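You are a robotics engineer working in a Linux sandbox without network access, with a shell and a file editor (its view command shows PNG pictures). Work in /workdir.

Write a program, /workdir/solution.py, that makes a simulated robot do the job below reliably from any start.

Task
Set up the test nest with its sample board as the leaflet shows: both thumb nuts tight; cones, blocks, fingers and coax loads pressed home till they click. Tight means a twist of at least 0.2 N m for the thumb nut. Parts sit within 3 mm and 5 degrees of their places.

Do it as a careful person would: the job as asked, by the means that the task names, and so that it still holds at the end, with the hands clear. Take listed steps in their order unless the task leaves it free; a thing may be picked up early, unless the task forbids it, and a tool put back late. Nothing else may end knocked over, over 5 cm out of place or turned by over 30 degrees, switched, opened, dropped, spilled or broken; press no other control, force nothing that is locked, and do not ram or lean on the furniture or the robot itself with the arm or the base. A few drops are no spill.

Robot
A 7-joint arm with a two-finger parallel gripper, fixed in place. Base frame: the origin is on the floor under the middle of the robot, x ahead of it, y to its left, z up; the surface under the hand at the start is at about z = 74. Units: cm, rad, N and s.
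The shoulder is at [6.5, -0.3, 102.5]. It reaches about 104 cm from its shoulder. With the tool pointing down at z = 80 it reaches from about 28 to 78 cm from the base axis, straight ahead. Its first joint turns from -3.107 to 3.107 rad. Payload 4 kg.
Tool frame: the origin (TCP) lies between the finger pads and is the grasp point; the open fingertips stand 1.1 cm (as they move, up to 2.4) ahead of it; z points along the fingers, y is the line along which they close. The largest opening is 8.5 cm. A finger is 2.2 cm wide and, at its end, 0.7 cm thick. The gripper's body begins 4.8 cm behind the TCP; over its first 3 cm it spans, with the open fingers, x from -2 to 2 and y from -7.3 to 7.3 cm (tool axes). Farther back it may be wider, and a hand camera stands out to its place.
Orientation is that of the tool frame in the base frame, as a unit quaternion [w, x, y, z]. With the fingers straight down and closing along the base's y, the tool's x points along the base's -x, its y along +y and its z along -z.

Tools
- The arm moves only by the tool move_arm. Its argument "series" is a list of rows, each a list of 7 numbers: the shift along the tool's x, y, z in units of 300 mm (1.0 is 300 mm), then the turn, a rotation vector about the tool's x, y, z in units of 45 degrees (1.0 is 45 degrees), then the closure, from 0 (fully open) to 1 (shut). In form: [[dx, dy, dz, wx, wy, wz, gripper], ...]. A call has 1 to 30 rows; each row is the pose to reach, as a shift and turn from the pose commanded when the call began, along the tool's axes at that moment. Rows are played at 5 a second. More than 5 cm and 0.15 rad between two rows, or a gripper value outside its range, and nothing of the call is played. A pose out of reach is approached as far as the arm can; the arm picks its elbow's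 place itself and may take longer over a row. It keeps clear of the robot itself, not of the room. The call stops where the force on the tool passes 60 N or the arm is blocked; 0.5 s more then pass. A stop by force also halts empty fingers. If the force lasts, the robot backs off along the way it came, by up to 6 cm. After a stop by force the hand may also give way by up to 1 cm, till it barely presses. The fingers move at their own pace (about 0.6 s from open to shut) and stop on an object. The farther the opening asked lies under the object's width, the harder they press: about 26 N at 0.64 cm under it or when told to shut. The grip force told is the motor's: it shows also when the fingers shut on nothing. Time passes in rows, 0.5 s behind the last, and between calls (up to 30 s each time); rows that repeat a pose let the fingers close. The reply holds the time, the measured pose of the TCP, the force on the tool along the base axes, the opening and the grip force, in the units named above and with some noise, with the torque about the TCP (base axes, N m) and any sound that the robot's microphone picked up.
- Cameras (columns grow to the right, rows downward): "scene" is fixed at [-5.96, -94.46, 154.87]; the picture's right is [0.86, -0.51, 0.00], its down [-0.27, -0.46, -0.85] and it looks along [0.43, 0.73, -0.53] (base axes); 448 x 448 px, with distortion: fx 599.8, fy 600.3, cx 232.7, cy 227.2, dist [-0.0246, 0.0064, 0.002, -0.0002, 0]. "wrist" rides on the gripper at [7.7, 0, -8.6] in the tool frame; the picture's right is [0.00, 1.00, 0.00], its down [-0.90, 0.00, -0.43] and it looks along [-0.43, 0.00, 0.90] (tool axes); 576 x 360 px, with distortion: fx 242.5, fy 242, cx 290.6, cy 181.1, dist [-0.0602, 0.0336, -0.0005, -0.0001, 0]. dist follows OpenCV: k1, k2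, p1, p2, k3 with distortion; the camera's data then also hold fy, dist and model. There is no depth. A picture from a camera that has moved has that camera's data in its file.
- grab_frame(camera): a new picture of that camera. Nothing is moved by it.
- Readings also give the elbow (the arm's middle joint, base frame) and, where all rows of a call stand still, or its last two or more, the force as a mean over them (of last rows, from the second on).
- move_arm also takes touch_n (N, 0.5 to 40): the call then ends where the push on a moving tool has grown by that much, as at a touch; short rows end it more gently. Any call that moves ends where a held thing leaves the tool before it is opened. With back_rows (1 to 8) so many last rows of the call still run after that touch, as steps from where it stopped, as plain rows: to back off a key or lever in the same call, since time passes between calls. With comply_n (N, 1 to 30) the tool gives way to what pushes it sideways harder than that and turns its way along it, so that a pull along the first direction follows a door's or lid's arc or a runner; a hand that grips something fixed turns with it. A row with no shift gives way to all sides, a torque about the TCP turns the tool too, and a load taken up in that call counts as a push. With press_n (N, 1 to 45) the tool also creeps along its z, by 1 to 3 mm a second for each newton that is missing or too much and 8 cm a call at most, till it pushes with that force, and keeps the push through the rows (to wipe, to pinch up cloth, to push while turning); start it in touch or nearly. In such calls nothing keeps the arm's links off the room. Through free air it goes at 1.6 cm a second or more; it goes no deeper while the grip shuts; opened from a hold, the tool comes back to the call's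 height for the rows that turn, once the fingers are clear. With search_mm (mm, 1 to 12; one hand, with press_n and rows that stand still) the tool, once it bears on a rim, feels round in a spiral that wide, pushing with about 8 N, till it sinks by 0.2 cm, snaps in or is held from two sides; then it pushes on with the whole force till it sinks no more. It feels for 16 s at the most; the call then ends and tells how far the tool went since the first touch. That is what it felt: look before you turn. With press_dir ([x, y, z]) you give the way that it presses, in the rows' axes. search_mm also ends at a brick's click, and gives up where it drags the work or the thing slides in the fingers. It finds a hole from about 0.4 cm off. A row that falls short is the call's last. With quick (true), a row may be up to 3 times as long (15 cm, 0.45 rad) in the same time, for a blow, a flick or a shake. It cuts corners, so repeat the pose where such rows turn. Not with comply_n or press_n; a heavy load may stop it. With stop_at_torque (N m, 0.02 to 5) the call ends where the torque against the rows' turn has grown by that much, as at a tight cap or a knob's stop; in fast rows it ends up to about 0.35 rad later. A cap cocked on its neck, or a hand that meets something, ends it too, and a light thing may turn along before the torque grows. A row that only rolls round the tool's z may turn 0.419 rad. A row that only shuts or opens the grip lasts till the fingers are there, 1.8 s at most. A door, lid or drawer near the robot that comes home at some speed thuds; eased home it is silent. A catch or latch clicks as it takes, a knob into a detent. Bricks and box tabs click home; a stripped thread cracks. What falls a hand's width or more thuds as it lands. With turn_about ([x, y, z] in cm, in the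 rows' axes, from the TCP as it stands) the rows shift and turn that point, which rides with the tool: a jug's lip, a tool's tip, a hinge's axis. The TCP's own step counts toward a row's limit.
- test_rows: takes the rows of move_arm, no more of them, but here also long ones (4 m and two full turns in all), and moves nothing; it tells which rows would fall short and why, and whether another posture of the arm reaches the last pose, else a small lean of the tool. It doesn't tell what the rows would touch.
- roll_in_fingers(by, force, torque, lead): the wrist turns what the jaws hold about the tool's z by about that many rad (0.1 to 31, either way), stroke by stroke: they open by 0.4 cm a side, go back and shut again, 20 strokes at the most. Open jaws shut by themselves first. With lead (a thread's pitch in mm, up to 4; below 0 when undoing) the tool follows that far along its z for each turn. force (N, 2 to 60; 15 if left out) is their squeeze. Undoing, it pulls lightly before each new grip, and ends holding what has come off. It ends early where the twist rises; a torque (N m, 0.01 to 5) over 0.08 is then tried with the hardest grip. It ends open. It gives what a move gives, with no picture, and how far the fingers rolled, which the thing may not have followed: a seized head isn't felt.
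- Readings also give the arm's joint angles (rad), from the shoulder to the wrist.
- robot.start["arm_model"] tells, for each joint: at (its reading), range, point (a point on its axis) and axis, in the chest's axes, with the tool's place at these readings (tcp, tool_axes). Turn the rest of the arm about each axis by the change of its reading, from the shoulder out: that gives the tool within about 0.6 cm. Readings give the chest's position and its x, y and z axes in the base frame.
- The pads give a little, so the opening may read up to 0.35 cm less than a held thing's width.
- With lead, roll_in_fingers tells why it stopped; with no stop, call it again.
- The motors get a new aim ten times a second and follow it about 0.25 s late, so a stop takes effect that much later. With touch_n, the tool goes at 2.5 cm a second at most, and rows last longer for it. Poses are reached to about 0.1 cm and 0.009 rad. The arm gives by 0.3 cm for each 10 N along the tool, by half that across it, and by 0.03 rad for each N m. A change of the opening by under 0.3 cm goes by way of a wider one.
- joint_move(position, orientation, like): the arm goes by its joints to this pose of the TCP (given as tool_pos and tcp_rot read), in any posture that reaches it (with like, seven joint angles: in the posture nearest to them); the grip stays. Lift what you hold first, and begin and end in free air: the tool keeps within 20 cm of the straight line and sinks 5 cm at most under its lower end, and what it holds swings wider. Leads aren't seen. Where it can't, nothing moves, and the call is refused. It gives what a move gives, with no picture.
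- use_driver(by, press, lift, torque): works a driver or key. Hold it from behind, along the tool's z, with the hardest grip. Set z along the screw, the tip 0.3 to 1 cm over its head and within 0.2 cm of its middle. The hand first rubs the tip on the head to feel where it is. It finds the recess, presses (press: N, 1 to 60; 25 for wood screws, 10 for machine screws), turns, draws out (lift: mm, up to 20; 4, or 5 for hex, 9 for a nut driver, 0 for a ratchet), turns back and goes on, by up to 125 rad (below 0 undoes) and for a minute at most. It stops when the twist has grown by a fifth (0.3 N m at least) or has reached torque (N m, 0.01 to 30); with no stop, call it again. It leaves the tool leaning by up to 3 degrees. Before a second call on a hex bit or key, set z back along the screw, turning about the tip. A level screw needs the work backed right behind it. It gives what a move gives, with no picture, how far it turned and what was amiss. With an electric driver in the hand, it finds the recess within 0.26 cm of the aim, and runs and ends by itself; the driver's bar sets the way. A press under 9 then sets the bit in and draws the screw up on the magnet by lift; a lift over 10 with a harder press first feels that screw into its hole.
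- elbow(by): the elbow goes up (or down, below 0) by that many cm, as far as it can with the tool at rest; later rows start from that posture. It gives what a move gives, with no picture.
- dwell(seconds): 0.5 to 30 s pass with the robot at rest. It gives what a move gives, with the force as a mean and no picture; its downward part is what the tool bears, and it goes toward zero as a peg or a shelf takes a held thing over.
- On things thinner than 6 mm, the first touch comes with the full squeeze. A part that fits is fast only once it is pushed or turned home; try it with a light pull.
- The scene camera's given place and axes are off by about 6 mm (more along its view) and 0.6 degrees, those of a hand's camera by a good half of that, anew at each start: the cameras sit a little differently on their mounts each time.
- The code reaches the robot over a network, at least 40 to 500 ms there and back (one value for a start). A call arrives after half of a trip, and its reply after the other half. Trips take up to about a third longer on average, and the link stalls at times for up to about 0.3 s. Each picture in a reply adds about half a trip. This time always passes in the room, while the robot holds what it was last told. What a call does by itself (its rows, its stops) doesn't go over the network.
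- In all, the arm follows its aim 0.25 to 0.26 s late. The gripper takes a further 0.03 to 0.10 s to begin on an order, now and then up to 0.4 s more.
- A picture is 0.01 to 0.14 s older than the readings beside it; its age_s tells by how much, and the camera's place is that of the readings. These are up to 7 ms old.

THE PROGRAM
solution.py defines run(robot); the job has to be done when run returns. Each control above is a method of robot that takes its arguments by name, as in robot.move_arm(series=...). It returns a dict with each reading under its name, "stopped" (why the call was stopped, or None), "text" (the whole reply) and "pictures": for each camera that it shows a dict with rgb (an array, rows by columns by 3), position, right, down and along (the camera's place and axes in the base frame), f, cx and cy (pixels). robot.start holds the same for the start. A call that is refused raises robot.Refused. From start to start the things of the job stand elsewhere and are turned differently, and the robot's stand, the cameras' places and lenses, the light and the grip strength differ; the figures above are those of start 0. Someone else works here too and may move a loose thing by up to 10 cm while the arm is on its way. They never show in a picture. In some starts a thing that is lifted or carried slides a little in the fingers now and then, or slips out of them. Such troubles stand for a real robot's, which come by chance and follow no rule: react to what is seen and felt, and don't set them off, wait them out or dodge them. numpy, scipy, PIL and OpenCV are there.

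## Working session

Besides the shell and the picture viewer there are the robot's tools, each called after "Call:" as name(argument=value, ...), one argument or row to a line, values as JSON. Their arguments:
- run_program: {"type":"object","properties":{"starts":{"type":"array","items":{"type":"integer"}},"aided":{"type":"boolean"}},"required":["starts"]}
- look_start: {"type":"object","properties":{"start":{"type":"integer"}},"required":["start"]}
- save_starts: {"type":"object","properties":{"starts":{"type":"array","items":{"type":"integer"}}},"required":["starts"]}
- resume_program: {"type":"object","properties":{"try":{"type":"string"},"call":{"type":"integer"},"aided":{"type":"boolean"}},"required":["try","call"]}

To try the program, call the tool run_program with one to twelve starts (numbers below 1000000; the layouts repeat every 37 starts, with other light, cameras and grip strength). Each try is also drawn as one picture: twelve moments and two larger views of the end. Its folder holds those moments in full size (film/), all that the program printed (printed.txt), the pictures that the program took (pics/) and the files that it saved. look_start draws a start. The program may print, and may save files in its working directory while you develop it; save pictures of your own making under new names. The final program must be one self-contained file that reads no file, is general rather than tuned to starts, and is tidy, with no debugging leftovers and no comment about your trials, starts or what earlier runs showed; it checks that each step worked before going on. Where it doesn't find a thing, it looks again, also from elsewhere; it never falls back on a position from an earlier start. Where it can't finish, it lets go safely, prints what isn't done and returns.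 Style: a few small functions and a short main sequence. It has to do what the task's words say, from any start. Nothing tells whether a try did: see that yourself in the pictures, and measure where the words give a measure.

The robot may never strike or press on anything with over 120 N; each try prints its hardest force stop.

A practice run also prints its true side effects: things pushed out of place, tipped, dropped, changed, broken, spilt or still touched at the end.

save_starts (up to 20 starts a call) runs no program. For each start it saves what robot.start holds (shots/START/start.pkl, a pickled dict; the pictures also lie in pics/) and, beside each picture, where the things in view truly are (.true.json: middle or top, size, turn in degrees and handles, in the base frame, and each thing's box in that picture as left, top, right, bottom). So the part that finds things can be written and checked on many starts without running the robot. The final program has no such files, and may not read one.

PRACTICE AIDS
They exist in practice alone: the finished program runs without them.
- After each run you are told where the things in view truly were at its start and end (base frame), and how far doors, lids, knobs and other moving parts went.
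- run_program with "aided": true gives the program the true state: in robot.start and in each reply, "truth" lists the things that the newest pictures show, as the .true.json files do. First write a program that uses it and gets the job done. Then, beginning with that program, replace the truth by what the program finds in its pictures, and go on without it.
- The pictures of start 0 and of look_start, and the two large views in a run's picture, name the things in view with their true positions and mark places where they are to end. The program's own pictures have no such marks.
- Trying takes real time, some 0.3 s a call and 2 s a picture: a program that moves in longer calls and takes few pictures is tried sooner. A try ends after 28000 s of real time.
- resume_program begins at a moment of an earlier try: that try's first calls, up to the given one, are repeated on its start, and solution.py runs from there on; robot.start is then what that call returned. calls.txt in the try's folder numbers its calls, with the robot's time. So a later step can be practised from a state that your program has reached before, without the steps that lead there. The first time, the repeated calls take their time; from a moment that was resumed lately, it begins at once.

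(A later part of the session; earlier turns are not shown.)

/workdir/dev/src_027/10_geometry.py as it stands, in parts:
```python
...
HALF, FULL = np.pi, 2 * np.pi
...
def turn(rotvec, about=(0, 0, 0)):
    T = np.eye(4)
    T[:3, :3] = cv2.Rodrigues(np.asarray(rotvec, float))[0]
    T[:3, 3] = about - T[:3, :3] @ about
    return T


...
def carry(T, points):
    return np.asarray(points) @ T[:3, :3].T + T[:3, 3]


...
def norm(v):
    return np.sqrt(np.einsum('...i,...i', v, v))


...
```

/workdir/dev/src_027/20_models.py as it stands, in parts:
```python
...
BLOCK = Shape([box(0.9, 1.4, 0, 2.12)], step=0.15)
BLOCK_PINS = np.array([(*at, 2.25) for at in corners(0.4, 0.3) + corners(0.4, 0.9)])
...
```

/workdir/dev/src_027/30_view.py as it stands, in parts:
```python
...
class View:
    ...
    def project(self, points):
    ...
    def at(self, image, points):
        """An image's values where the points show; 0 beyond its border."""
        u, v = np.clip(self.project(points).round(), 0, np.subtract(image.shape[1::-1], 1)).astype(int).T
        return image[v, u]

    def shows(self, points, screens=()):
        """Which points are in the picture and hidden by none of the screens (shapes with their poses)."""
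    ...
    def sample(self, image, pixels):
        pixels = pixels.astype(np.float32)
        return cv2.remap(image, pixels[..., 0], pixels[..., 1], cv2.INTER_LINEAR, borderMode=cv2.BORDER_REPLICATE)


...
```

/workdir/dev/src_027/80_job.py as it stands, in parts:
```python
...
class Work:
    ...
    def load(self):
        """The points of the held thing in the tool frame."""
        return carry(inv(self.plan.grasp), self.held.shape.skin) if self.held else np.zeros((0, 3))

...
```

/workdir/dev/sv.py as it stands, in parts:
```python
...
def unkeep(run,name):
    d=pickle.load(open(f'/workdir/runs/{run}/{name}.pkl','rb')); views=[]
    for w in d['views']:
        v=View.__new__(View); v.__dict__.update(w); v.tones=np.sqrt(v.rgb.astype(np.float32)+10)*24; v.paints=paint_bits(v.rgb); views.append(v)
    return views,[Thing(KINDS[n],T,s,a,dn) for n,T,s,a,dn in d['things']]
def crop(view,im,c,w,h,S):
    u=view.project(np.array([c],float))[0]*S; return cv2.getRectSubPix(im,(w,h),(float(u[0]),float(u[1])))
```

Call:
run_program(
  starts=[131,112,119,121,123,125,130,134,138,141],
)

```text
start 131: the program ran to its end; ended at 1230 s after 591 calls; force stops 0; side effects: nest nut on the floor; picture: runs/027_start131/film.png
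truly, at the start (base frame, cm): test nest base middle [56.2, 6.8, 79.3], turned -88.0 degrees; sample board middle [64.9, -38.6, 74.6], turned -24.0 degrees; spacer sleeve middle [67.7, 20.7, 76.5], turned 21.0 degrees; spacer sleeve middle [45.2, 18.4, 76.5], turned -55.0 degrees; press plate middle [49.5, -20.5, 76.0], turned -90.0 degrees; guide cone middle [37.0, 48.0, 78.8], turned -90.0 degrees; guide cone middle [37.0, 43.0, 78.8], turned -90.0 degrees; guide cone middle [37.0, 38.0, 78.8], turned -90.0 degrees; guide cone middle [37.0, 33.0, 78.8], turned -90.0 degrees; probe block middle [54.0, 41.4, 75.3], turned 104.0 degrees; probe block middle [48.6, 30.5, 75.3], turned -103.0 degrees; probe block middle [64.6, 29.3, 75.3], turned -19.0 degrees; probe block middle [67.3, 55.1, 75.3], turned -8.0 degrees; thumb nut middle [67.9, 8.8, 74.7], turned 144.0 degrees; thumb nut middle [45.0, 2.8, 74.7], turned 120.0 degrees; push finger middle [42.0, 42.9, 76.7], turned -75.0 degrees
truly, at the end (base frame, cm): test nest base middle [56.2, 6.8, 79.3], turned -88.0 degrees; sample board middle [56.3, 6.8, 80.7], turned -89.0 degrees; spacer sleeve middle [56.6, -3.6, 79.9], turned -83.0 degrees; press plate middle [56.3, 6.8, 82.8], turned -88.0 degrees; guide cone middle [54.4, 0.4, 78.8], turned -133.0 degrees; thumb nut middle [56.0, 17.3, 83.9], turned 139.0 degrees; push finger middle [42.0, 42.9, 76.7], turned -75.0 degrees; push finger middle [51.0, 58.4, 74.7], turned 170.0 degrees; push finger middle [40.6, 60.9, 74.7], turned -127.0 degrees; coax load middle [60.1, -27.6, 75.2], turned -69.0 degrees; coax load middle [67.2, 3.4, 75.2], turned -132.0 degrees
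Stopped, since no nut is to be seen. Not fitted: nut, finger, finger, finger, finger, load, load
left 7 nut cpu 155 seeks 13 5 ['MISHAP the arm was stopped on its way (stopped in row 17: the held thi', 'MISHAP the arm was stopped on its way (stopped in row 2: the held thin', 'MISHAP the arm was stopped on its way (stopped in row 7: the held thin'] Hopeless no nut is to be seen

start 112: the program ran to its end; ended at 1796 s after 689 calls; force stops 0; side effects: none; picture: runs/027_start112/film.png
truly, at the start (base frame, cm): test nest base middle [54.5, -1.9, 79.3], turned 133.0 degrees; sample board middle [47.1, -39.8, 75.7], turned -110.0 degrees; spacer sleeve middle [64.9, 19.9, 76.5], turned -100.0 degrees; spacer sleeve middle [61.5, 44.1, 76.5], turned -78.0 degrees; press plate middle [59.5, -30.5, 76.0], turned -90.0 degrees; guide cone middle [47.0, 38.0, 78.8], turned -90.0 degrees; guide cone middle [47.0, 33.0, 78.8], turned -90.0 degrees; guide cone middle [47.0, 28.0, 78.8], turned -90.0 degrees; guide cone middle [47.0, 23.0, 78.8], turned -90.0 degrees; probe block middle [42.4, 44.5, 75.3], turned 108.0 degrees; probe block middle [75.3, 32.7, 75.3], turned 23.0 degrees; probe block middle [73.2, 14.6, 75.3], turned 42.0 degrees; probe block middle [63.5, 28.7, 75.3], turned 86.0 degrees; thumb nut middle [46.9, -19.3, 74.7], turned 2.0 degrees; thumb nut middle [72.5, -7.7, 74.7], turned 16.0 degrees; push finger middle [55.1, 23.5, 74.7], turned 159.0 degrees
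truly, at the end (base frame, cm): test nest base middle [54.5, -1.9, 79.3], turned 133.0 degrees; sample board middle [54.5, -1.8, 80.7], turned 133.0 degrees; spacer sleeve middle [47.5, 5.8, 79.9], turned -118.0 degrees; spacer sleeve middle [61.7, -9.6, 79.9], turned -129.0 degrees; press plate middle [54.6, -1.9, 82.8], turned -47.0 degrees; guide cone middle [60.4, -5.2, 78.8], turned -137.0 degrees; guide cone middle [57.4, -7.9, 78.8], turned -137.0 degrees; guide cone middle [48.7, 1.4, 78.8], turned -123.0 degrees; guide cone middle [51.7, 4.2, 78.8], turned -107.0 degrees; thumb nut middle [47.4, 5.8, 83.9], turned 50.0 degrees; thumb nut middle [61.7, -9.6, 83.9], turned 0.0 degrees; push finger middle [56.7, -6.0, 82.5], turned 118.0 degrees; push finger middle [58.6, -4.2, 82.5], turned -63.0 degrees; push finger middle [52.6, 2.2, 82.5], turned -1.0 degrees; push finger middle [50.7, 0.5, 82.5], turned 177.0 degrees; coax load middle [60.3, -0.7, 79.0], turned 155.0 degrees
The test nest is set up.
left 0  cpu 75 seeks 4 1 ['MISHAP the arm was stopped on its way (stopped in row 19: the held thi']

start 119: the program ran to its end; ended at 1380 s after 627 calls; force stops 0; side effects: none; picture: runs/027_start119/film.png
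truly, at the start (base frame, cm): test nest base middle [46.5, 10.0, 79.3], turned -90.0 degrees; sample board middle [31.5, -25.9, 76.2], turned -154.0 degrees; spacer sleeve middle [26.6, 43.1, 76.5], turned 9.0 degrees; spacer sleeve middle [33.1, 4.1, 76.5], turned -79.0 degrees; press plate middle [44.5, -20.5, 76.0], turned -90.0 degrees; guide cone middle [32.0, 48.0, 78.8], turned -90.0 degrees; guide cone middle [32.0, 43.0, 78.8], turned -90.0 degrees; guide cone middle [32.0, 38.0, 78.8], turned -90.0 degrees; guide cone middle [32.0, 33.0, 78.8], turned -90.0 degrees; probe block middle [74.9, 36.7, 75.3], turned 174.0 degrees; probe block middle [34.3, 13.0, 75.3], turned -130.0 degrees; probe block middle [48.7, 33.5, 75.3], turned 167.0 degrees; probe block middle [58.3, 16.5, 75.3], turned 66.0 degrees; thumb nut middle [59.2, -0.4, 74.7], turned -73.0 degrees; thumb nut middle [44.9, -38.4, 74.7], turned -74.0 degrees; push finger middle [57.7, 25.5, 74.7], turned -61.0 degrees
truly, at the end (base frame, cm): test nest base middle [46.5, 10.0, 79.3], turned -90.0 degrees; sample board middle [46.5, 10.0, 80.7], turned -90.0 degrees; spacer sleeve middle [46.5, -0.6, 79.9], turned -50.0 degrees; spacer sleeve middle [46.6, 20.5, 79.9], turned -63.0 degrees; press plate middle [46.5, 10.0, 82.8], turned -90.0 degrees; guide cone middle [44.5, 3.6, 78.8], turned -150.0 degrees; guide cone middle [44.5, 16.4, 78.8], turned -120.0 degrees; thumb nut middle [46.5, 20.5, 83.9], turned -63.0 degrees; thumb nut middle [46.5, -0.5, 83.9], turned -47.0 degrees; push finger middle [47.8, 5.6, 82.5], turned -106.0 degrees; push finger middle [45.2, 14.4, 82.5], turned -121.0 degrees; push finger middle [45.2, 5.6, 82.5], turned -120.0 degrees; push finger middle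 [47.8, 14.4, 82.5], turned -135.0 degrees; coax load middle [41.5, 13.0, 78.9], turned -9.0 degrees; coax load middle [41.5, 7.0, 78.9], turned -96.0 degrees; leaflet middle [75.0, 7.1, 87.3], turned -90.0 degrees
The test nest is set up.
left 0  cpu 44 seeks 2 0 []

start 121: the program ran to its end; ended at 1351 s after 583 calls; force stops 0; side effects: none; picture: runs/027_start121/film.png
truly, at the start (base frame, cm): test nest base middle [52.8, 13.0, 79.3], turned -110.0 degrees; sample board middle [63.7, -31.9, 74.6], turned 140.0 degrees; spacer sleeve middle [29.6, 47.5, 76.5], turned 20.0 degrees; spacer sleeve middle [52.8, 49.7, 76.5], turned -144.0 degrees; press plate middle [49.5, -15.5, 76.0], turned -90.0 degrees; guide cone middle [37.0, 53.0, 78.8], turned -90.0 degrees; guide cone middle [37.0, 48.0, 78.8], turned -90.0 degrees; guide cone middle [37.0, 43.0, 78.8], turned -90.0 degrees; guide cone middle [37.0, 38.0, 78.8], turned -90.0 degrees; probe block middle [35.4, 13.6, 75.3], turned 81.0 degrees; probe block middle [66.3, 43.5, 75.3], turned -151.0 degrees; probe block middle [61.1, 57.5, 75.3], turned 50.0 degrees; probe block middle [57.0, 33.3, 75.3], turned -35.0 degrees; thumb nut middle [67.0, 7.4, 74.7], turned -58.0 degrees; thumb nut middle [39.9, -27.8, 74.7], turned -19.0 degrees; push finger middle [53.6, 59.0, 74.7], turned -23.0 degrees
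truly, at the end (base frame, cm): test nest base middle [52.8, 13.0, 79.3], turned -110.0 degrees; sample board middle [52.9, 13.1, 80.7], turned -111.0 degrees; spacer sleeve middle [49.2, 3.2, 79.9], turned -44.0 degrees; press plate middle [52.9, 13.1, 82.8], turned -110.0 degrees; thumb nut middle [49.2, 3.2, 83.9], turned -84.0 degrees; thumb nut middle [56.5, 22.9, 83.9], turned 20.0 degrees; push finger middle [52.5, 8.5, 82.5], turned -97.0 degrees; push finger middle [55.6, 16.8, 82.5], turned -155.0 degrees; push finger middle [53.2, 17.7, 82.5], turned -110.0 degrees; push finger middle [50.1, 9.4, 82.5], turned -34.0 degrees; coax load middle [49.2, 17.6, 78.9], turned 110.0 degrees; coax load middle [47.1, 12.0, 78.9], turned 27.0 degrees; leaflet middle [82.9, 21.2, 87.3], turned -84.0 degrees
The test nest is set up.
left 0  cpu 36 seeks 0 0 []

start 123: the program ran to its end; ended at 1494 s after 652 calls; force stops 0; side effects: none; picture: runs/027_start123/film.png
truly, at the start (base frame, cm): test nest base middle [46.5, 10.0, 79.3], turned -90.0 degrees; sample board middle [62.8, -26.0, 74.6], turned 144.0 degrees; spacer sleeve middle [31.9, 8.9, 76.5], turned 100.0 degrees; spacer sleeve middle [49.2, 46.7, 76.5], turned 138.0 degrees; press plate middle [44.5, -20.5, 76.0], turned -90.0 degrees; guide cone middle [32.0, 48.0, 78.8], turned -90.0 degrees; guide cone middle [32.0, 43.0, 78.8], turned -90.0 degrees; guide cone middle [32.0, 38.0, 78.8], turned -90.0 degrees; guide cone middle [32.0, 33.0, 78.8], turned -90.0 degrees; probe block middle [59.9, 18.8, 75.3], turned -78.0 degrees; probe block middle [47.4, 32.9, 75.3], turned 135.0 degrees; probe block middle [71.8, 45.8, 75.3], turned -145.0 degrees; probe block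 middle [34.4, 22.6, 75.3], turned 107.0 degrees; thumb nut middle [32.3, -6.9, 74.7], turned 95.0 degrees; thumb nut middle [55.8, -18.7, 74.7], turned 63.0 degrees; push finger middle [51.6, 28.9, 74.7], turned -7.0 degrees
truly, at the end (base frame, cm): test nest base middle [46.5, 10.0, 79.3], turned -90.0 degrees; sample board middle [46.6, 10.0, 80.7], turned -90.0 degrees; spacer sleeve middle [46.5, -0.6, 79.9], turned 85.0 degrees; press plate middle [46.5, 10.0, 82.8], turned -90.0 degrees; guide cone middle [44.5, 3.6, 78.8], turned -150.0 degrees; guide cone middle [44.5, 16.4, 78.8], turned -121.0 degrees; thumb nut middle [46.5, -0.5, 83.9], turned 86.0 degrees; thumb nut middle [46.5, 20.5, 83.9], turned 74.0 degrees; push finger middle [47.8, 5.6, 82.5], turned -165.0 degrees; push finger middle [47.8, 14.4, 82.5], turned -123.0 degrees; push finger middle [45.2, 5.6, 82.5], turned -152.0 degrees; push finger middle [45.2, 14.4, 82.5], turned -72.0 degrees; coax load middle [41.5, 7.0, 78.9], turned 69.0 degrees; coax load middle [41.5, 13.0, 78.9], turned 133.0 degrees; leaflet middle [76.0, 9.0, 87.3], turned -94.0 degrees
The test nest is set up.
left 0  cpu 46 seeks 4 1 ['MISHAP the nut did not go in t=823.5 [47.14 -0.67 87.31] 2.55']

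start 125: the program ran to its end; ended at 1578 s after 615 calls; force stops 0; side effects: none; picture: runs/027_start125/film.png
truly, at the start (base frame, cm): test nest base middle [56.4, -8.0, 79.3], turned 172.0 degrees; sample board middle [43.8, -32.7, 76.2], turned -103.0 degrees; spacer sleeve middle [57.8, 16.2, 76.5], turned -10.0 degrees; spacer sleeve middle [40.3, 9.7, 76.5], turned 18.0 degrees; press plate middle [54.5, -30.5, 76.0], turned -90.0 degrees; guide cone middle [42.0, 38.0, 78.8], turned -90.0 degrees; guide cone middle [42.0, 33.0, 78.8], turned -90.0 degrees; guide cone middle [42.0, 28.0, 78.8], turned -90.0 degrees; guide cone middle [42.0, 23.0, 78.8], turned -90.0 degrees; probe block middle [55.5, 32.6, 75.3], turned -78.0 degrees; probe block middle [35.4, 15.6, 75.3], turned 42.0 degrees; probe block middle [36.7, 24.5, 75.3], turned -151.0 degrees; probe block middle [45.3, 46.5, 75.3], turned -79.0 degrees; thumb nut middle [72.6, -26.7, 74.7], turned -124.0 degrees; thumb nut middle [37.3, -28.5, 74.7], turned -174.0 degrees; push finger middle [63.6, 32.4, 74.7], turned 23.0 degrees
truly, at the end (base frame, cm): test nest base middle [56.4, -8.0, 79.3], turned 172.0 degrees; sample board middle [56.4, -8.1, 80.7], turned 172.0 degrees; spacer sleeve middle [46.0, -6.6, 79.9], turned -31.0 degrees; spacer sleeve middle [66.8, -9.5, 79.9], turned -5.0 degrees; press plate middle [56.4, -8.0, 82.8], turned -8.0 degrees; guide cone middle [63.0, -7.0, 78.8], turned -143.0 degrees; guide cone middle [50.3, -5.1, 78.8], turned -128.0 degrees; thumb nut middle [66.8, -9.5, 83.9], turned -147.0 degrees; thumb nut middle [46.0, -6.5, 83.9], turned -154.0 degrees; push finger middle [52.3, -6.1, 82.5], turned -6.0 degrees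; push finger middle [51.9, -8.7, 82.5], turned 67.0 degrees; push finger middle [60.6, -9.9, 82.5], turned -163.0 degrees; push finger middle [61.0, -7.4, 82.5], turned -147.0 degrees; coax load middle [54.1, -2.7, 78.9], turned -1.0 degrees; coax load middle [60.1, -3.5, 78.9], turned -147.0 degrees; leaflet middle [88.3, 2.8, 87.3], turned -87.0 degrees
The test nest is set up.
left 0  cpu 62 seeks 6 0 []

start 130: the program ran to its end; ended at 1430 s after 649 calls; force stops 0; side effects: none; picture: runs/027_start130/film.png
truly, at the start (base frame, cm): test nest base middle [49.5, 1.4, 79.3], turned 29.0 degrees; sample board middle [42.9, -20.0, 76.2], turned 108.0 degrees; spacer sleeve middle [47.2, 57.9, 76.5], turned 102.0 degrees; spacer sleeve middle [58.3, 36.1, 76.5], turned -106.0 degrees; press plate middle [54.5, -25.5, 76.0], turned -90.0 degrees; guide cone middle [42.0, 43.0, 78.8], turned -90.0 degrees; guide cone middle [42.0, 38.0, 78.8], turned -90.0 degrees; guide cone middle [42.0, 33.0, 78.8], turned -90.0 degrees; guide cone middle [42.0, 28.0, 78.8], turned -90.0 degrees; probe block middle [65.6, 25.3, 75.3], turned -19.0 degrees; probe block middle [73.8, 42.8, 75.3], turned 80.0 degrees; probe block middle [37.7, 36.6, 75.3], turned 109.0 degrees; probe block middle [50.4, 49.8, 75.3], turned -61.0 degrees; thumb nut middle [70.7, -20.3, 74.7], turned -116.0 degrees; thumb nut middle [76.5, -24.1, 74.7], turned 78.0 degrees; push finger middle [68.1, 7.5, 74.7], turned -92.0 degrees
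truly, at the end (base frame, cm): test nest base middle [49.5, 1.4, 79.3], turned 29.0 degrees; sample board middle [49.5, 1.3, 80.7], turned 29.0 degrees; spacer sleeve middle [40.4, -3.8, 79.9], turned 41.0 degrees; press plate middle [49.6, 1.4, 82.8], turned 29.0 degrees; guide cone middle [56.1, 2.7, 78.8], turned -137.0 degrees; guide cone middle [44.9, -3.5, 78.8], turned -136.0 degrees; thumb nut middle [40.3, -3.7, 83.9], turned -129.0 degrees; thumb nut middle [58.7, 6.5, 83.9], turned 81.0 degrees; push finger middle [54.0, 2.4, 82.5], turned -152.0 degrees; push finger middle [52.8, 4.7, 82.5], turned -17.0 degrees; push finger middle [46.4, -1.9, 82.5], turned -100.0 degrees; push finger middle [45.1, 0.4, 82.5], turned -52.0 degrees; coax load middle [49.3, -4.5, 78.9], turned -33.0 degrees; coax load middle [54.6, -1.6, 78.9], turned -180.0 degrees; leaflet middle [85.5, 18.3, 87.3], turned -90.0 degrees
The test nest is set up.
left 0  cpu 40 seeks 2 2 ['MISHAP the arm was stopped on its way (the held thing left the tool; t', 'MISHAP the nut did not go in t=843.3 [59.24  6.09 87.36] 2.76']

start 134: the program ran to its end; ended at 1641 s after 780 calls; force stops 0; side effects: none; picture: runs/027_start134/film.png
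truly, at the start (base frame, cm): test nest base middle [46.5, 5.0, 79.3], turned -90.0 degrees; sample board middle [30.2, -23.6, 75.7], turned -136.0 degrees; spacer sleeve middle [69.4, 26.9, 76.5], turned 179.0 degrees; spacer sleeve middle [61.0, 20.5, 76.5], turned 89.0 degrees; press plate middle [44.4, -25.4, 76.0], turned -88.0 degrees; guide cone middle [32.0, 43.0, 78.8], turned -90.0 degrees; guide cone middle [32.0, 38.0, 78.8], turned -90.0 degrees; guide cone middle [32.0, 33.0, 78.8], turned -90.0 degrees; guide cone middle [32.0, 28.0, 78.8], turned -90.0 degrees; probe block middle [51.5, 37.5, 75.3], turned 139.0 degrees; probe block middle [52.7, 52.2, 75.3], turned -8.0 degrees; probe block middle [33.8, -9.6, 75.3], turned -29.0 degrees; probe block middle [59.5, 39.8, 75.3], turned 158.0 degrees; thumb nut middle [60.9, -14.8, 74.7], turned -31.0 degrees; thumb nut middle [61.0, -0.8, 74.7], turned 162.0 degrees; push finger middle [40.4, 26.3, 74.7], turned 25.0 degrees
truly, at the end (base frame, cm): test nest base middle [46.5, 5.0, 79.3], turned -90.0 degrees; sample board middle [46.5, 5.0, 80.7], turned -90.0 degrees; spacer sleeve middle [46.5, -5.4, 79.9], turned 144.0 degrees; press plate middle [46.6, 5.0, 82.8], turned -90.0 degrees; guide cone middle [44.5, -1.4, 78.8], turned -150.0 degrees; guide cone middle [44.5, 11.4, 78.8], turned -120.0 degrees; thumb nut middle [46.5, 15.5, 83.9], turned -26.0 degrees; thumb nut middle [46.5, -5.5, 83.9], turned 136.0 degrees; push finger middle [47.9, 9.4, 82.5], turned -75.0 degrees; push finger middle [47.9, 0.6, 82.5], turned -105.0 degrees; push finger middle [45.3, 9.4, 82.5], turned -90.0 degrees; push finger middle [45.3, 0.6, 82.5], turned -74.0 degrees; coax load middle [41.5,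 8.0, 78.9], turned -132.0 degrees; coax load middle [41.5, 2.0, 78.9], turned 19.0 degrees; leaflet middle [78.2, 0.2, 87.3], turned -93.0 degrees
All parts are fitted, but one has not been heard to click home.
left 0  cpu 44 seeks 0 0 []

start 138: the program ran to its end; ended at 1490 s after 633 calls; force stops 0; side effects: none; picture: runs/027_start138/film.png
truly, at the start (base frame, cm): test nest base middle [56.1, 7.1, 79.3], turned -90.0 degrees; sample board middle [43.1, -24.7, 76.1], turned -131.0 degrees; spacer sleeve middle [65.6, 44.4, 76.5], turned -134.0 degrees; spacer sleeve middle [53.2, 24.7, 76.5], turned 179.0 degrees; press plate middle [54.5, -20.5, 76.0], turned -90.0 degrees; guide cone middle [42.0, 48.0, 78.8], turned -90.0 degrees; guide cone middle [42.0, 43.0, 78.8], turned -90.0 degrees; guide cone middle [42.0, 38.0, 78.8], turned -90.0 degrees; guide cone middle [42.0, 33.0, 78.8], turned -90.0 degrees; probe block middle [45.9, 24.4, 75.3], turned -107.0 degrees; probe block middle [67.5, 38.8, 75.3], turned 25.0 degrees; probe block middle [36.1, 28.7, 75.3], turned 178.0 degrees; probe block middle [52.9, 61.6, 75.3], turned 19.0 degrees; thumb nut middle [41.6, 6.3, 74.7], turned 111.0 degrees; thumb nut middle [62.4, -41.8, 74.7], turned 47.0 degrees; push finger middle [54.6, 45.2, 74.7], turned 140.0 degrees
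truly, at the end (base frame, cm): test nest base middle [56.1, 7.1, 79.3], turned -90.0 degrees; sample board middle [56.2, 7.1, 80.7], turned -90.0 degrees; spacer sleeve middle [56.2, 17.6, 79.9], turned 166.0 degrees; press plate middle [56.1, 7.2, 82.8], turned -90.0 degrees; guide cone middle [54.1, 13.5, 78.8], turned -120.0 degrees; thumb nut middle [56.1, -3.4, 83.9], turned 63.0 degrees; thumb nut middle [56.1, 17.6, 83.9], turned 84.0 degrees; push finger middle [57.4, 11.6, 82.5], turned -164.0 degrees; push finger middle [57.4, 2.8, 82.5], turned -115.0 degrees; push finger middle [54.8, 11.6, 82.5], turned -119.0 degrees; push finger middle [54.8, 2.8, 82.5], turned -107.0 degrees; coax load middle [51.1, 10.1, 78.9], turned 72.0 degrees; coax load middle [51.1, 4.1, 78.9], turned 132.0 degrees; leaflet middle [87.7, 8.8, 87.3], turned -97.0 degrees
The test nest is set up.
left 0  cpu 38 seeks 0 0 []

start 141: the program ran to its end; ended at 1428 s after 628 calls; force stops 0; side effects: none; picture: runs/027_start141/film.png
truly, at the start (base frame, cm): test nest base middle [34.1, -28.3, 79.3], turned -130.0 degrees; sample board middle [11.9, -70.4, 74.6], turned -108.0 degrees; spacer sleeve middle [43.7, -41.2, 76.5], turned -147.0 degrees; spacer sleeve middle [31.0, -14.4, 76.5], turned -47.0 degrees; press plate middle [9.9, -53.0, 76.0], turned -135.0 degrees; guide cone middle [49.5, 4.3, 78.8], turned -135.0 degrees; guide cone middle [46.0, 0.7, 78.8], turned -135.0 degrees; guide cone middle [42.4, -2.8, 78.8], turned -135.0 degrees; guide cone middle [38.9, -6.4, 78.8], turned -135.0 degrees; probe block middle [49.4, -36.4, 75.3], turned -103.0 degrees; probe block middle [59.1, -1.9, 75.3], turned -151.0 degrees; probe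 block middle [57.9, 10.5, 75.3], turned 127.0 degrees; probe block middle [56.3, -17.7, 75.3], turned -49.0 degrees; thumb nut middle [23.2, -62.9, 74.7], turned 69.0 degrees; thumb nut middle [20.0, -38.2, 74.7], turned 151.0 degrees; push finger middle [54.2, 15.3, 74.7], turned 143.0 degrees
truly, at the end (base frame, cm): test nest base middle [34.1, -28.4, 79.3], turned -130.0 degrees; sample board middle [34.1, -28.4, 80.7], turned -130.0 degrees; spacer sleeve middle [27.5, -36.5, 79.9], turned -76.0 degrees; press plate middle [34.1, -28.4, 82.8], turned -130.0 degrees; guide cone middle [36.7, -22.2, 78.8], turned -173.0 degrees; guide cone middle [28.5, -32.0, 78.8], turned 170.0 degrees; thumb nut middle [40.8, -20.3, 83.9], turned 97.0 degrees; thumb nut middle [27.4, -36.4, 83.9], turned -159.0 degrees; push finger middle [32.3, -32.6, 82.5], turned 141.0 degrees; push finger middle [35.9, -24.1, 82.5], turned 96.0 degrees; push finger middle [37.9, -25.8, 82.5], turned -129.0 degrees; push finger middle [30.3, -30.9, 82.5], turned 125.0 degrees; coax load middle [32.2, -22.8, 78.9], turned 72.0 degrees; coax load middle [28.4, -27.5, 78.9], turned -63.0 degrees; leaflet middle [59.8, -49.9, 87.3], turned -127.0 degrees
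The test nest is set up.
left 0  cpu 58 seeks 4 2 ['MISHAP the arm was stopped on its way (stopped in row 8: the held thin', 'MISHAP the arm was stopped on its way (stopped in row 7: the held thin']
```

```bash
cd /workdir; for s in 131 112 119 121 123 125 130 134 138 141; do echo "$s snaps $(grep -o snap runs/027_start$s/trace.txt | wc -l) pops $(grep -o 'pop' runs/027_start$s/trace.txt | wc -l) thud $(grep -o 'thud' runs/027_start$s/trace.txt | wc -l) leant $(grep -c leant runs/027_start$s/trace.txt)"; done; grep -v "^  \[" runs/027_start131/log.txt | cut -c1-260 | grep -n -E "MISHAP|seek|^[a-z]|hold|gripped|note" | tail -70
```

```text
131 snaps 8 pops 0 thud 4 leant 0
112 snaps 14 pops 0 thud 0 leant 0
119 snaps 14 pops 0 thud 0 leant 0
121 snaps 14 pops 0 thud 0 leant 0
123 snaps 14 pops 0 thud 0 leant 0
125 snaps 14 pops 0 thud 0 leant 0
130 snaps 14 pops 0 thud 0 leant 0
134 snaps 12 pops 0 thud 0 leant 0
138 snaps 14 pops 0 thud 0 leant 0
141 snaps 14 pops 0 thud 0 leant 0
1:survey 19 [ 7.86 -0.28 -9.07] (0.54, 'leaflet') [] 10.38
2:cone direct 0.61 0.00 pitch 0.00 t=70.8 13.45
5:  gripped 1.40 1.40 [ 0. -0. -0.] [0.2 0.  0. ]
6:  hold 0.57 0.68 [-0.    0.02  0.03] [ 0.05  0.74 -0.  ] 1.40
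10:cone direct 0.62 0.00 pitch 0.00 t=110.7 15.76
13:  gripped 1.40 1.40 [-0.    0.03  0.  ] [0.  0.5 0.3]
14:  hold 0.64 0.86 [ 0.07  0.03 -0.11] [ 0.06 -1.02 -0.  ] 1.40
18:cone direct 0.64 0.00 pitch 0.00 t=145.7 17.60
21:  gripped 1.41 1.40 [ 0.   -0.01 -0.  ] [-0.1  0.5  0. ]
22:  hold 0.59 1.69 [-0.03  0.03 -0.08] [ 0.14 -0.41  0.  ] 1.41
26:cone direct 0.63 0.00 pitch 0.00 t=174.8 18.57
29:  gripped 1.40 1.40 [-0.    0.01 -0.  ] [ 0.1  0.7 -0.2]
30:  hold 0.52 1.74 [-0.05  0.02 -0.02] [ 0.   0.7 -0. ] 1.40
34:yellow block direct 1.16 0.00 pitch 0.00 t=209.1 18.86
37:  gripped 2.80 2.80 [0.   0.02 0.  ] [-0.9 -0.4 -0.4]
38:  hold 0.96 1.82 [-0.11  0.    0.06] [-0.02 -2.42  0.03] 2.80
42:red block direct 1.21 0.00 pitch 0.00 t=235.9 19.12
45:  gripped 2.78 2.80 [ 0.   -0.01 -0.  ] [ 1.1 -0.2  0.4]
46:  hold 0.88 1.76 [-0.12  0.    0.09] [ 0.12 -2.33 -0.18] 2.78
50:blue block direct 1.19 0.00 pitch 0.00 t=261.2 19.38
53:  gripped 2.78 2.80 [-0.    0.03 -0.  ] [-1.4  0.1  0. ]
54:  hold 0.95 1.80 [-0.15  0.    0.11] [ 0.03 -2.07 -0.05] 2.78
58:green block staging 1.27 0.00 up 1.00 1.00 t=289.6 19.77
61:  gripped 2.81 2.80 [0.   0.04 0.  ] [0.1 0.1 0.7]
62:MISHAP the arm was stopped on its way (stopped in row 17: the held thing left the tool; the commanded pose is now the measured one) t=315.4 [74.45  7.15 92.1 ] 0.03
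63:  seek green block 3 [(0.8645238667939842, array([72.58, 32.17, 75.4 ]), np.float64(2.5227183095111063e-09), False)] 21.40 ('TRUE', [])
64:  seek green block 6 [(0.7383640707366055, array([72.6 , 32.15, 75.4 ]), np.float64(2.3666826614170706e-09), False)] 23.57 ('TRUE', [])
65:green block staging 2.41 0.00 up 0.00 0.00 t=362.9 23.83
68:  gripped 2.62 2.60 [ 0.   -0.01  0.  ] [ 0.5  0.2 -0.2]
69:MISHAP the arm was stopped on its way (stopped in row 2: the held thing left the tool; the commanded pose is now the measured one) t=392.1 [ 63.52 -15.9   91.65] 0.01
70:  seek green block 3 [(0.7737879456555108, array([ 66.86, -10.51,  74.9 ]), np.float64(2.7071687205943023e-09), False)] 25.59 ('TRUE', [])
71:  seek green block 6 [(0.778101165174159, array([ 66.87, -10.51,  74.9 ]), np.float64(3.264058525384338e-09), False)] 27.74 ('TRUE', [])
72:green block staging 1.83 0.00 up 0.00 1.00 t=443.2 27.96
75:  gripped 2.78 2.80 [ 0. -0.  0.] [-0.2 -0.7  0.9]
76:  hold 0.78 5.28 [-0.04  0.01  0.34] [-0.01 -4.99  0.02] 2.78
78:green block direct 1.17 0.00 pitch 0.00 t=485.9 28.26
81:  gripped 2.79 2.80 [ 0.    0.03 -0.  ] [ 0.2 -0.5 -0.2]
82:  hold 0.91 1.72 [-0.15 -0.    0.12] [-0.01 -1.92  0.02] 2.79
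86:board direct 0.98 0.00 pitch 0.00 t=510.4 28.51
89:  gripped 3.20 3.20 [ 0.   -0.01  0.  ] [-0.3 -0.1 -0.5]
90:  hold 0.61 0.79 [-0.01  0.02  0.  ] [-0.16  0.24  0.04] 3.20
93:sleeve direct 0.63 0.00 pitch 0.00 t=556.5 29.93
96:  gripped 2.21 2.18 [ 0.   -0.02  0.  ] [-0.6  0.   0.7]
97:  hold 0.84 1.47 [-0.12  0.05  0.14] [0.01 0.75 0.  ] 2.21
101:sleeve direct 0.64 0.00 pitch 0.00 t=585.3 30.68
104:  gripped 2.02 2.18 [0.   0.01 0.  ] [ 0.   0.5 -0.8]
105:  hold 0.74 1.57 [-0.15  0.02  0.15] [ 0.23  0.87 -0.  ] 2.02
109:plate direct 0.64 0.00 pitch 0.00 t=619.0 31.00
112:  gripped 5.02 5.02 [ 0.   -0.01  0.  ] [ 0.4 -0.1  0.1]
113:  hold 0.74 1.74 [-0.01  0.03 -0.02] [0.01 0.1  0.04] 5.02
116:nut direct 0.73 0.00 pitch 0.00 t=654.0 32.27
119:  gripped 2.63 2.76 [0.   0.04 0.  ] [-0.1  1.   0.8]
120:MISHAP the arm was stopped on its way (stopped in row 7: the held thing left the tool; the commanded pose is now the measured one) t=673.5 [50.77  8.98 92.17] 0.00
121:  seek nut 3 [] 48.12 ('TRUE', [])
122:  seek nut 16 [(np.float64(0.4309163488925385), array([ 92.09, -43.58,  75.48]), np.float64(0.7425646648409613), True)] 65.17 ('TRUE', [])
123:  seek nut 17 [] 79.12 ('TRUE', [])
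124:  seek nut 32 [] 101.85 ('TRUE', [])
125:nut direct 0.74 0.00 pitch 0.00 t=809.4 102.54
128:  gripped 2.70 2.76 [0.   0.05 0.  ] [ 0.  -0.1 -0.2]
129:MISHAP the arm was stopped on its way (stopped in row 7: the held thing left the tool; the commanded pose is now the measured one) t=850.9 [60.7  15.07 92.09] 0.01
130:  seek nut 3 [(0.7682752760638705, array([68.37,  8.86, 74.75]), np.float64(1.0), False)] 104.20 ('TRUE', [])
131:  seek nut 6 [(0.7635103043549184, array([68.38,  8.85, 74.75]), np.float64(1.0), False)] 106.26 ('TRUE', [])
132:nut direct 0.74 0.00 pitch 0.00 t=896.9 106.84
135:  gripped 2.75 2.76 [-0.    0.03 -0.  ] [0.4 0.  0.5]
136:  hold 0.84 0.91 [-0.06  0.03  0.07] [ 0.04  0.71 -0.  ] 2.75
143:  seek nut 13 [(np.float64(0.515625095152757), array([ 93.15, -43.47,  75.22]), np.float64(-0.7510172474026355), True)] 120.64 ('TRUE', [])
144:  seek nut 14 [] 134.22 ('TRUE', [])
145:  seek nut 29 [] 155.14 ('TRUE', [])
```

```bash
cd /workdir && grep -n "heard" runs/027_start134/trace.txt | sed -E 's/\| (tcp_rot|moment|joint angles|gripper_force|mean force)[^|]*//g' | cut -c1-160; grep -v "^  \[" runs/027_start134/log.txt | cut -c1-200 | grep -n -E "MISHAP|seek|^[a-z]|note|top|press|bear|search" | head -80
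```

```text
41:time: 114.4 | tool_pos: [48.51, 11.34, 80.79] | wrist_force: [-4.4, -1.2, 20.0] | grip_width: 1.39 | heard: snap
58:time: 149.6 | tool_pos: [48.5, -1.39, 80.79] | wrist_force: [-4.3, 0.1, 20.4] | grip_width: 1.38 | heard: snap
75:time: 184.0 | tool_pos: [44.52, 11.31, 80.85] | wrist_force: [-5.2, -1.5, 20.2] | grip_width: 1.36 | heard: snap
90:time: 211.5 | tool_pos: [44.51, -1.4, 80.95] | wrist_force: [-5.3, -1.4, 18.4] | grip_width: 1.38 | heard: snap
217:time: 446.0 | tool_pos: [46.58, 6.24, 82.39] | wrist_force: [-1.5, -0.1, 4.8] | grip_width: 0.0 | heard: snap
235:time: 479.6 | tool_pos: [46.51, 3.75, 80.63] | wrist_force: [-2.7, 1.2, 4.4] | grip_width: 2.79 | heard: snap
503:time: 1331.7 | tool_pos: [45.25, 0.61, 86.98] | wrist_force: [-1.2, -0.8, 5.6] | grip_width: 0.0 | heard: snap
540:time: 1407.4 | tool_pos: [45.33, 9.46, 86.97] | wrist_force: [-0.5, -0.2, 5.1] | grip_width: 0.0 | heard: snap
581:time: 1494.1 | tool_pos: [47.81, 0.62, 86.99] | wrist_force: [0.5, 0.0, 3.6] | grip_width: 0.0 | heard: snap
620:time: 1577.0 | tool_pos: [47.9, 9.42, 86.97] | wrist_force: [-1.2, 0.0, 4.9] | grip_width: 0.0 | heard: snap
635:time: 1607.0 | tool_pos: [41.46, 8.01, 80.28] | wrist_force: [-7.0, 0.6, 19.9] | grip_width: 1.49 | heard: snap
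650:time: 1633.9 | tool_pos: [41.49, 2.01, 80.25] | wrist_force: [-5.6, 0.6, 19.5] | grip_width: 1.37 | heard: snap
1:survey 19 [ 7.67 -0.27 -8.46] (0.46, 'leaflet') [] 16.69
2:cone direct 0.61 0.00 pitch 0.00 t=72.2 19.78
8:  bear [-0.02 -0.02  0.52] [-1.4 -0.7  4.5] 1.39 []
9:  press 20 [-0.02 -0.04 -0.02] [-4.4 -1.2 20. ] 1.39 ['heard: snap']
10:cone direct 0.62 0.00 pitch 0.00 t=118.6 22.08
16:  bear [-0.02  0.01  0.5 ] [-1.   0.4  6.3] 1.38 []
17:  press 20 [ 0.01 -0.02 -0.03] [-4.3  0.1 20.4] 1.38 ['heard: snap']
18:cone direct 0.64 0.00 pitch 0.00 t=153.9 23.75
24:  bear [ 0.   -0.05  0.55] [-1.4 -1.5  4.8] 1.36 []
25:  press 20 [-0.03 -0.05 -0.01] [-5.2 -1.5 20.2] 1.36 ['heard: snap']
26:cone direct 0.63 0.00 pitch 0.00 t=188.3 24.74
32:  bear [-0.06  0.01  0.69] [-1.8 -0.2  4.1] 1.38 []
33:  press 20 [-0.06 -0.    0.1 ] [-5.3 -1.4 18.4] 1.38 ['heard: snap']
34:yellow block staging 1.96 0.00 up -1.00 0.00 t=215.9 25.21
40:yellow block staging 1.81 0.00 up 0.00 1.00 t=259.4 25.71
46:yellow block direct 1.17 0.00 pitch 0.00 t=291.9 25.97
52:  bear [0.07 0.04 0.27] [-0.7 -0.2  5.5] 2.80 []
53:  press 20 [0.13 0.06 0.25] [-3.2 -0.9 20. ] 2.80 []
54:  press 20 [ 0.09 -0.11  1.79] [-3.7 -2.2 21. ] 0.01 []
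55:  press 32 [ 0.1  -0.13  1.77] [-6.1 -2.8 31.7] 0.01 []
56:  press 44 [ 0.11 -0.14  1.75] [-9.8 -4.8 45. ] 0.01 []
57:  top [-0.02 -0.02  0.1 ] [0.7 0.1 1. ] True
58:  note secure cone 4 5
59:  press 20 [  2.17 -10.23   2.9 ] [-2.2 -0.4 20.2] 0.01 []
60:  top [ 0.01 -0.01 -0.03] [0.3 0.2 3. ] True
61:  note secure cone 4 5
62:  press 20 [2.22 2.67 2.9 ] [-0.9 -1.5 19.7] 0.01 []
63:  top [ 0.03  0.   -0.03] [ 0.3 -0.5  2.8] True
64:  note secure cone 4 5
65:  press 20 [-1.8   2.7   2.88] [-1.6 -0.7 20.7] 0.01 []
66:  top [ 0.04  0.01 -0.01] [-0.6  0.2  3.3] True
67:  note secure cone 4 5
68:  press 20 [ -1.85 -10.21   2.9 ] [-2.6 -0.2 21.7] 0.01 []
69:  top [ 0.04 -0.01 -0.05] [0.  0.  2.8] True
70:  note secure yellow block 4 5
71:  press 20 [ 0.07 -0.05  1.79] [-3.4 -0.9 20. ] 0.01 []
72:  top [-0.01  0.02  0.07] [-0.3 -0.2  2.2] True
73:red block direct 1.18 0.00 pitch 0.00 t=404.1 26.45
79:  bear [-0.   -0.14  0.84] [ 0.4 -3.5  4.2] 2.80 []
80:  search [-0.07 -0.22  0.04] [0.8 0.4 1.9] 2.80 ['the tool went since the first touch: [-0.06, -0.06, -0.74]', 'stopped in row 8: it sank and bears again, or is held from two sides; the commanded pose
81:  press 20 [-0.06 -0.2  -0.  ] [-4.3  0.6 21. ] 2.80 []
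82:  press 20 [ 0.04 -0.11  1.79] [-5.  -1.2 20.1] 0.00 []
83:  top [ 0.04 -0.02  0.01] [-1.4  0.   2.7] True
84:blue block direct 1.22 0.00 pitch 0.00 t=451.2 26.76
90:  bear [-0.05  0.03 -0.  ] [-2.7  1.2  4.4] 2.79 ['heard: snap']
91:  press 20 [-0.05  0.03 -0.  ] [-6.  -0.5 20.8] 2.79 []
92:green block staging 2.00 0.00 up -1.00 0.00 t=486.6 27.30
98:green block staging 1.92 0.00 up 0.00 1.00 t=527.1 27.73
104:green block direct 1.17 0.00 pitch 0.00 t=555.0 28.00
110:  bear [0.07 0.04 0.27] [-1.1 -0.2  4.3] 2.79 []
111:  press 20 [0.12 0.02 0.25] [-3.4  0.1 21.8] 2.79 []
112:  press 20 [ 0.05 -0.08  1.83] [-3.5 -1.2 18.8] 0.00 []
113:  press 32 [ 0.07 -0.13  1.79] [-6.5 -1.9 30.3] 0.00 []
114:  press 44 [ 0.06 -0.18  1.76] [-11.   -3.   45.6] 0.00 []
115:  top [-0.02 -0.05  0.09] [ 0.5 -2.2  3. ] True
116:  note secure cone 7 8
117:  press 20 [ 2.22 -2.67  2.91] [-1.5 -0.3 20.7] 0.00 []
118:  top [ 0.05  0.04 -0.03] [-0.7 -0.4  3.1] True
119:  note secure cone 7 8
120:  press 20 [ 2.26 10.18  2.9 ] [-2.6  0.1 20.7] 0.00 []
121:  top [ 0.04  0.02 -0.03] [0.1 0.6 1.7] True
122:  note secure cone 7 8
123:  press 20 [-1.79 10.23  2.87] [-2.3 -0.6 20.4] 0.00 []
124:  top [ 0.04  0.02 -0.02] [-0.6 -0.2  3. ] True
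125:  note secure cone 7 8
126:  press 20 [-1.83 -2.69  2.89] [-2.3  0.8 21. ] 0.00 []
127:  top [ 0.03  0.01 -0.03] [0.  0.  2.4] True
128:  note secure green block 7 8
129:  press 20 [ 0.05 -0.07  1.79] [-3.9 -0.2 20.7] 0.00 []
130:  top [ 0.01 -0.05  0.1 ] [-0.8  0.5  2.4] True
131:  note secure blue block 7 8
132:  press 20 [0.09 2.48 1.79] [-3.5 -2.4 19. ] 0.00 []
133:  top [-0.05  0.03  0.02] [-0.3  0.3  3.1] True
134:  note secure red block 7 8
135:  press 20 [0.03 5.   1.78] [-5.3 -1.3 20.5] 0.00 []
136:  top [0.02 0.01 0.02] [-0.5  0.   3. ] True
137:  note secure yellow block 7 8
138:  press 20 [0.15 7.61 1.68] [-3.6 -1.4 21.8] 0.00 []
139:  top [ 0.03  0.04 -0.03] [1.8 0.8 2.7] True
140:board direct 1.14 0.00 pitch 0.00 t=699.1 28.63
```

```bash
cd /workdir && python3 - <<'EOF'
import json,glob,collections
c=collections.Counter()
for f in glob.glob('shots/*/pics/000_*.true.json'):
    t=json.load(open(f)); t=t if isinstance(t,list) else t['things']
    for o in t: c[o['name'],round(o.get('tilt',0)/10)*10]+=1
print(sorted(c.items()))
EOF
grep -n -B4 -A2 "left the tool" runs/027_start131/trace.txt | sed -E 's/\| (tcp_rot|moment|joint angles|mean force)[^|]*//g' | cut -c1-210; ls runs/027_start134 | head -60 | tr '\n' ' '
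```

```text
[(('guide cone', 0), 296), (('press plate', 0), 74), (('probe block', 0), 296), (('push finger', 0), 2), (('push finger', 10), 2), (('push finger', 90), 70), (('sample board', 0), 40), (('sample board', 10), 28), (('sample board', 20), 6), (('spacer sleeve', 0), 148), (('test nest base', 0), 74), (('thumb nut', 0), 148)]
149-time: 307.0 | tool_pos: [66.44, 55.26, 77.05] | wrist_force: [-0.4, -0.6, 0.4] | grip_width: 3.87 | gripper_force: 0.1 
150-time: 308.8 | tool_pos: [66.37, 55.23, 76.65] | wrist_force: [0.6, -0.5, 0.2] | grip_width: 3.87 | gripper_force: 0.0 
151-time: 310.0 | tool_pos: [66.49, 55.15, 76.66] | wrist_force: [0.1, 0.1, 0.7] | grip_width: 2.81 | gripper_force: 35.3 
152-time: 311.4 | tool_pos: [66.33, 55.24, 78.73] | wrist_force: [-1.1, 0.6, -0.4] | grip_width: 2.81 | gripper_force: 34.6 
153:time: 315.4 | tool_pos: [74.45, 7.15, 92.1] | wrist_force: [0.3, -3.6, -0.5] | grip_width: 0.03 | gripper_force: 27.9 | heard: thud | stopped in row 17: the held thing left the tool; the commanded pose is n
154-time: 317.2 | tool_pos: [74.4, 7.79, 92.15] | wrist_force: [-0.6, 1.3, -0.6] | grip_width: 0.03 | gripper_force: 28.1 
155-time: 318.6 | tool_pos: [74.4, 7.79, 92.16] | wrist_force: [-0.4, -0.2, -0.2] | grip_width: 3.49 | gripper_force: 0.1 
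--
174-time: 377.5 | tool_pos: [71.44, 33.53, 78.45] | wrist_force: [0.0, 0.6, 0.2] | grip_width: 2.62 | gripper_force: 34.7 
175-time: 379.1 | tool_pos: [71.38, 33.38, 92.35] | wrist_force: [0.1, 0.2, 0.1] | grip_width: 2.62 | gripper_force: 34.7 
176-time: 385.2 | tool_pos: [74.39, 5.05, 91.68] | wrist_force: [0.2, 0.1, -1.0] | grip_width: 2.58 | gripper_force: 34.7 
177-time: 391.2 | tool_pos: [63.35, -16.03, 92.28] | wrist_force: [1.1, -0.3, -0.1] | grip_width: 0.01 | gripper_force: 27.6 | heard: thud
178:time: 392.1 | tool_pos: [63.52, -15.9, 91.65] | wrist_force: [1.6, 0.9, -3.6] | grip_width: 0.01 | gripper_force: 27.9 | stopped in row 2: the held thing left the tool; the commanded pose is now the measure
179-time: 393.4 | tool_pos: [63.44, -16.05, 91.66] | wrist_force: [0.2, 0.5, -0.8] | grip_width: 0.01 | gripper_force: 28.0 
180-time: 394.6 | tool_pos: [63.44, -16.05, 91.65] | wrist_force: [0.9, 0.1, 0.7] | grip_width: 3.27 | gripper_force: 0.1 
--
300-time: 668.0 | tool_pos: [45.07, 2.84, 77.16] | wrist_force: [0.8, 0.5, 0.3] | grip_width: 3.78 | gripper_force: 0.0 
301-time: 669.0 | tool_pos: [44.93, 2.82, 76.72] | wrist_force: [0.4, -0.1, 0.1] | grip_width: 3.78 | gripper_force: 0.1 
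302-time: 670.2 | tool_pos: [45.04, 2.75, 76.72] | wrist_force: [-0.1, 1.0, 0.8] | grip_width: 2.63 | gripper_force: 34.9 
303-time: 671.5 | tool_pos: [44.94, 2.75, 78.69] | wrist_force: [1.0, 0.0, -0.3] | grip_width: 2.63 | gripper_force: 35.1 
304:time: 673.5 | tool_pos: [50.77, 8.98, 92.17] | wrist_force: [0.1, -0.3, 0.0] | grip_width: 0.0 | gripper_force: 26.6 | heard: thud, thud | stopped in row 7: the held thing left the tool; the commanded pose 
305-time: 674.6 | tool_pos: [50.78, 8.83, 92.2] | wrist_force: [-0.7, 0.6, 1.0] | grip_width: 0.0 | gripper_force: 27.3 
306-time: 675.8 | tool_pos: [50.78, 8.83, 92.19] | wrist_force: [-0.1, 0.0, 0.3] | grip_width: 3.48 | gripper_force: 0.1 
--
348-time: 845.2 | tool_pos: [67.84, 8.74, 77.0] | wrist_force: [-0.3, 0.2, -0.2] | grip_width: 3.91 | gripper_force: 0.1 
349-time: 846.2 | tool_pos: [67.88, 8.73, 76.7] | wrist_force: [0.1, 0.5, 0.2] | grip_width: 3.91 | gripper_force: 0.1 
350-time: 847.3 | tool_pos: [67.88, 8.74, 76.72] | wrist_force: [0.0, -0.1, -0.2] | grip_width: 2.7 | gripper_force: 34.9 
351-time: 848.7 | tool_pos: [67.94, 8.82, 78.76] | wrist_force: [-0.6, 0.2, -0.3] | grip_width: 2.7 | gripper_force: 34.7 
352:time: 850.9 | tool_pos: [60.7, 15.07, 92.09] | wrist_force: [0.2, 3.1, 0.5] | grip_width: 0.01 | gripper_force: 28.2 | stopped in row 7: the held thing left the tool; the commanded pose is now the measured 
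353-time: 852.0 | tool_pos: [60.79, 14.67, 92.01] | wrist_force: [-0.1, -0.3, -0.1] | grip_width: 0.01 | gripper_force: 27.9 
354-time: 853.3 | tool_pos: [60.79, 14.67, 92.01] | wrist_force: [-0.1, 0.3, 0.2] | grip_width: 3.49 | gripper_force: 0.1 
001_survey.pkl 002_see.pkl 003_see.pkl 004_hold.pkl 005_see.pkl 006_see.pkl 007_see.pkl 008_hold.pkl 009_see.pkl 010_see.pkl 011_see.pkl 012_hold.pkl 013_see.pkl 014_see.pkl 015_see.pkl 016_hold.pkl 017_see.pkl 018_see.pkl 019_see.pkl 020_hold.pkl 021_see.pkl 022_see.pkl 023_hold.pkl 024_see.pkl 025_see.pkl 026_hold.pkl 027_see.pkl 028_see.pkl 029_see.pkl 030_hold.pkl 031_see.pkl 032_see.pkl 033_see.pkl 034_hold.pkl 035_see.pkl 036_see.pkl 037_see.pkl 038_hold.pkl 039_see.pkl 040_see.pkl 041_hold.pkl 042_see.pkl 043_see.pkl 044_hold.pkl 045_see.pkl 046_see.pkl 047_see.pkl 048_hold.pkl 049_see.pkl 050_see.pkl 051_see.pkl 052_hold.pkl 053_see.pkl 054_see.pkl 055_see.pkl 056_see.pkl 057_hold.pkl 058_see.pkl 059_see.pkl 060_see.pkl 
```

```bash
cd /workdir && cat > dev/t35.py <<'EOF'
exec(open('/workdir/dev/sv.py').read())
run='027_start134'
views,things=unkeep(run,'001_survey'); tiles=[]
def contrast(T,view):
    pins = BLOCK_PINS[view.shows(carry(T, BLOCK_PINS), [(BLOCK, T)])]
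    if len(pins)<4: return None
    pixels = np.array([view.project(carry(T, pins + y * Y)) for y in (-0.3, 0, 0.3)])
    left, pin, right = view.sample(view.tones, pixels)
    return round(float(np.median(norm(pin - (left + right) / 2))),1), round(float(norm(view.eye-T[:3,3])))
for t in things:
    if t.shape is BLOCK:
        T=t.pose if t.pose[2,2]>0 else t.pose@turn(HALF*Y,BLOCK.middle)
        vs=sorted(views,key=lambda v:norm(v.eye-t.at)+99*(not v.shows(t.at[None])[0]))[:5]
        print(t.kind.name,t.at,t.pose[2,2].round(1),[contrast(T,v) for v in vs])
        tiles.append(crop(vs[0],cv2.resize(vs[0].rgb[:,:,::-1],None,fx=5,fy=5,interpolation=cv2.INTER_CUBIC),t.at,240,240,5))
for f in sorted(glob.glob(f'runs/{run}/*_see.pkl'))[:40]:
    views,things=unkeep(run,os.path.basename(f)[:-4]); v=views[0]
    t=min((t for t in things if t.shape is BLOCK),key=lambda t:norm(t.at-v.tool[:3,3]))
    if norm(t.at-v.tool[:3,3])<10 and not t.done and abs(t.pose[2,2])>.9:
        T=t.pose if t.pose[2,2]>0 else t.pose@turn(HALF*Y,BLOCK.middle)
        print(os.path.basename(f),t.kind.name,t.pose[2,2].round(1),contrast(T,v))
        tiles.append(crop(v,cv2.resize(v.rgb[:,:,::-1],None,fx=3,fy=3,interpolation=cv2.INTER_CUBIC),t.at,240,240,3))
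while len(tiles)%4: tiles.append(0*tiles[0])
cv2.imwrite('v/a.png',np.vstack([np.hstack(tiles[i:i+4]) for i in range(0,len(tiles),4)]))
EOF
python3 dev/t35.py
```

```text
yellow block [51.54 37.56 75.06] -1.0 [(6.1, 43), None, (6.6, 44), (8.4, 45), (5.5, 48)]
red block [52.68 52.28 75.06] 1.0 [(9.0, 42), (8.4, 48), (8.1, 49), (6.8, 49), (8.2, 53)]
blue block [33.85 -9.58 75.06] 1.0 [(12.8, 37), (17.5, 37), (11.8, 39), (9.4, 40), (9.7, 42)]
green block [59.44 39.86 75.06] -1.0 [(4.8, 43), (5.6, 44), (7.8, 48), (5.9, 51), (7.0, 53)]
018_see.pkl yellow block -1.0 (26.5, 19)
019_see.pkl yellow block -1.0 (38.3, 14)
024_see.pkl yellow block 1.0 (0.9, 19)
025_see.pkl yellow block 1.0 (4.4, 14)
028_see.pkl red block 1.0 (21.1, 19)
029_see.pkl red block 1.0 (40.2, 14)
032_see.pkl blue block 1.0 (43.2, 19)
033_see.pkl blue block 1.0 (67.1, 14)
036_see.pkl green block -1.0 (46.6, 19)
037_see.pkl green block -1.0 (83.1, 15)
042_see.pkl green block 1.0 (1.1, 19)
043_see.pkl green block 1.0 (1.6, 14)
```

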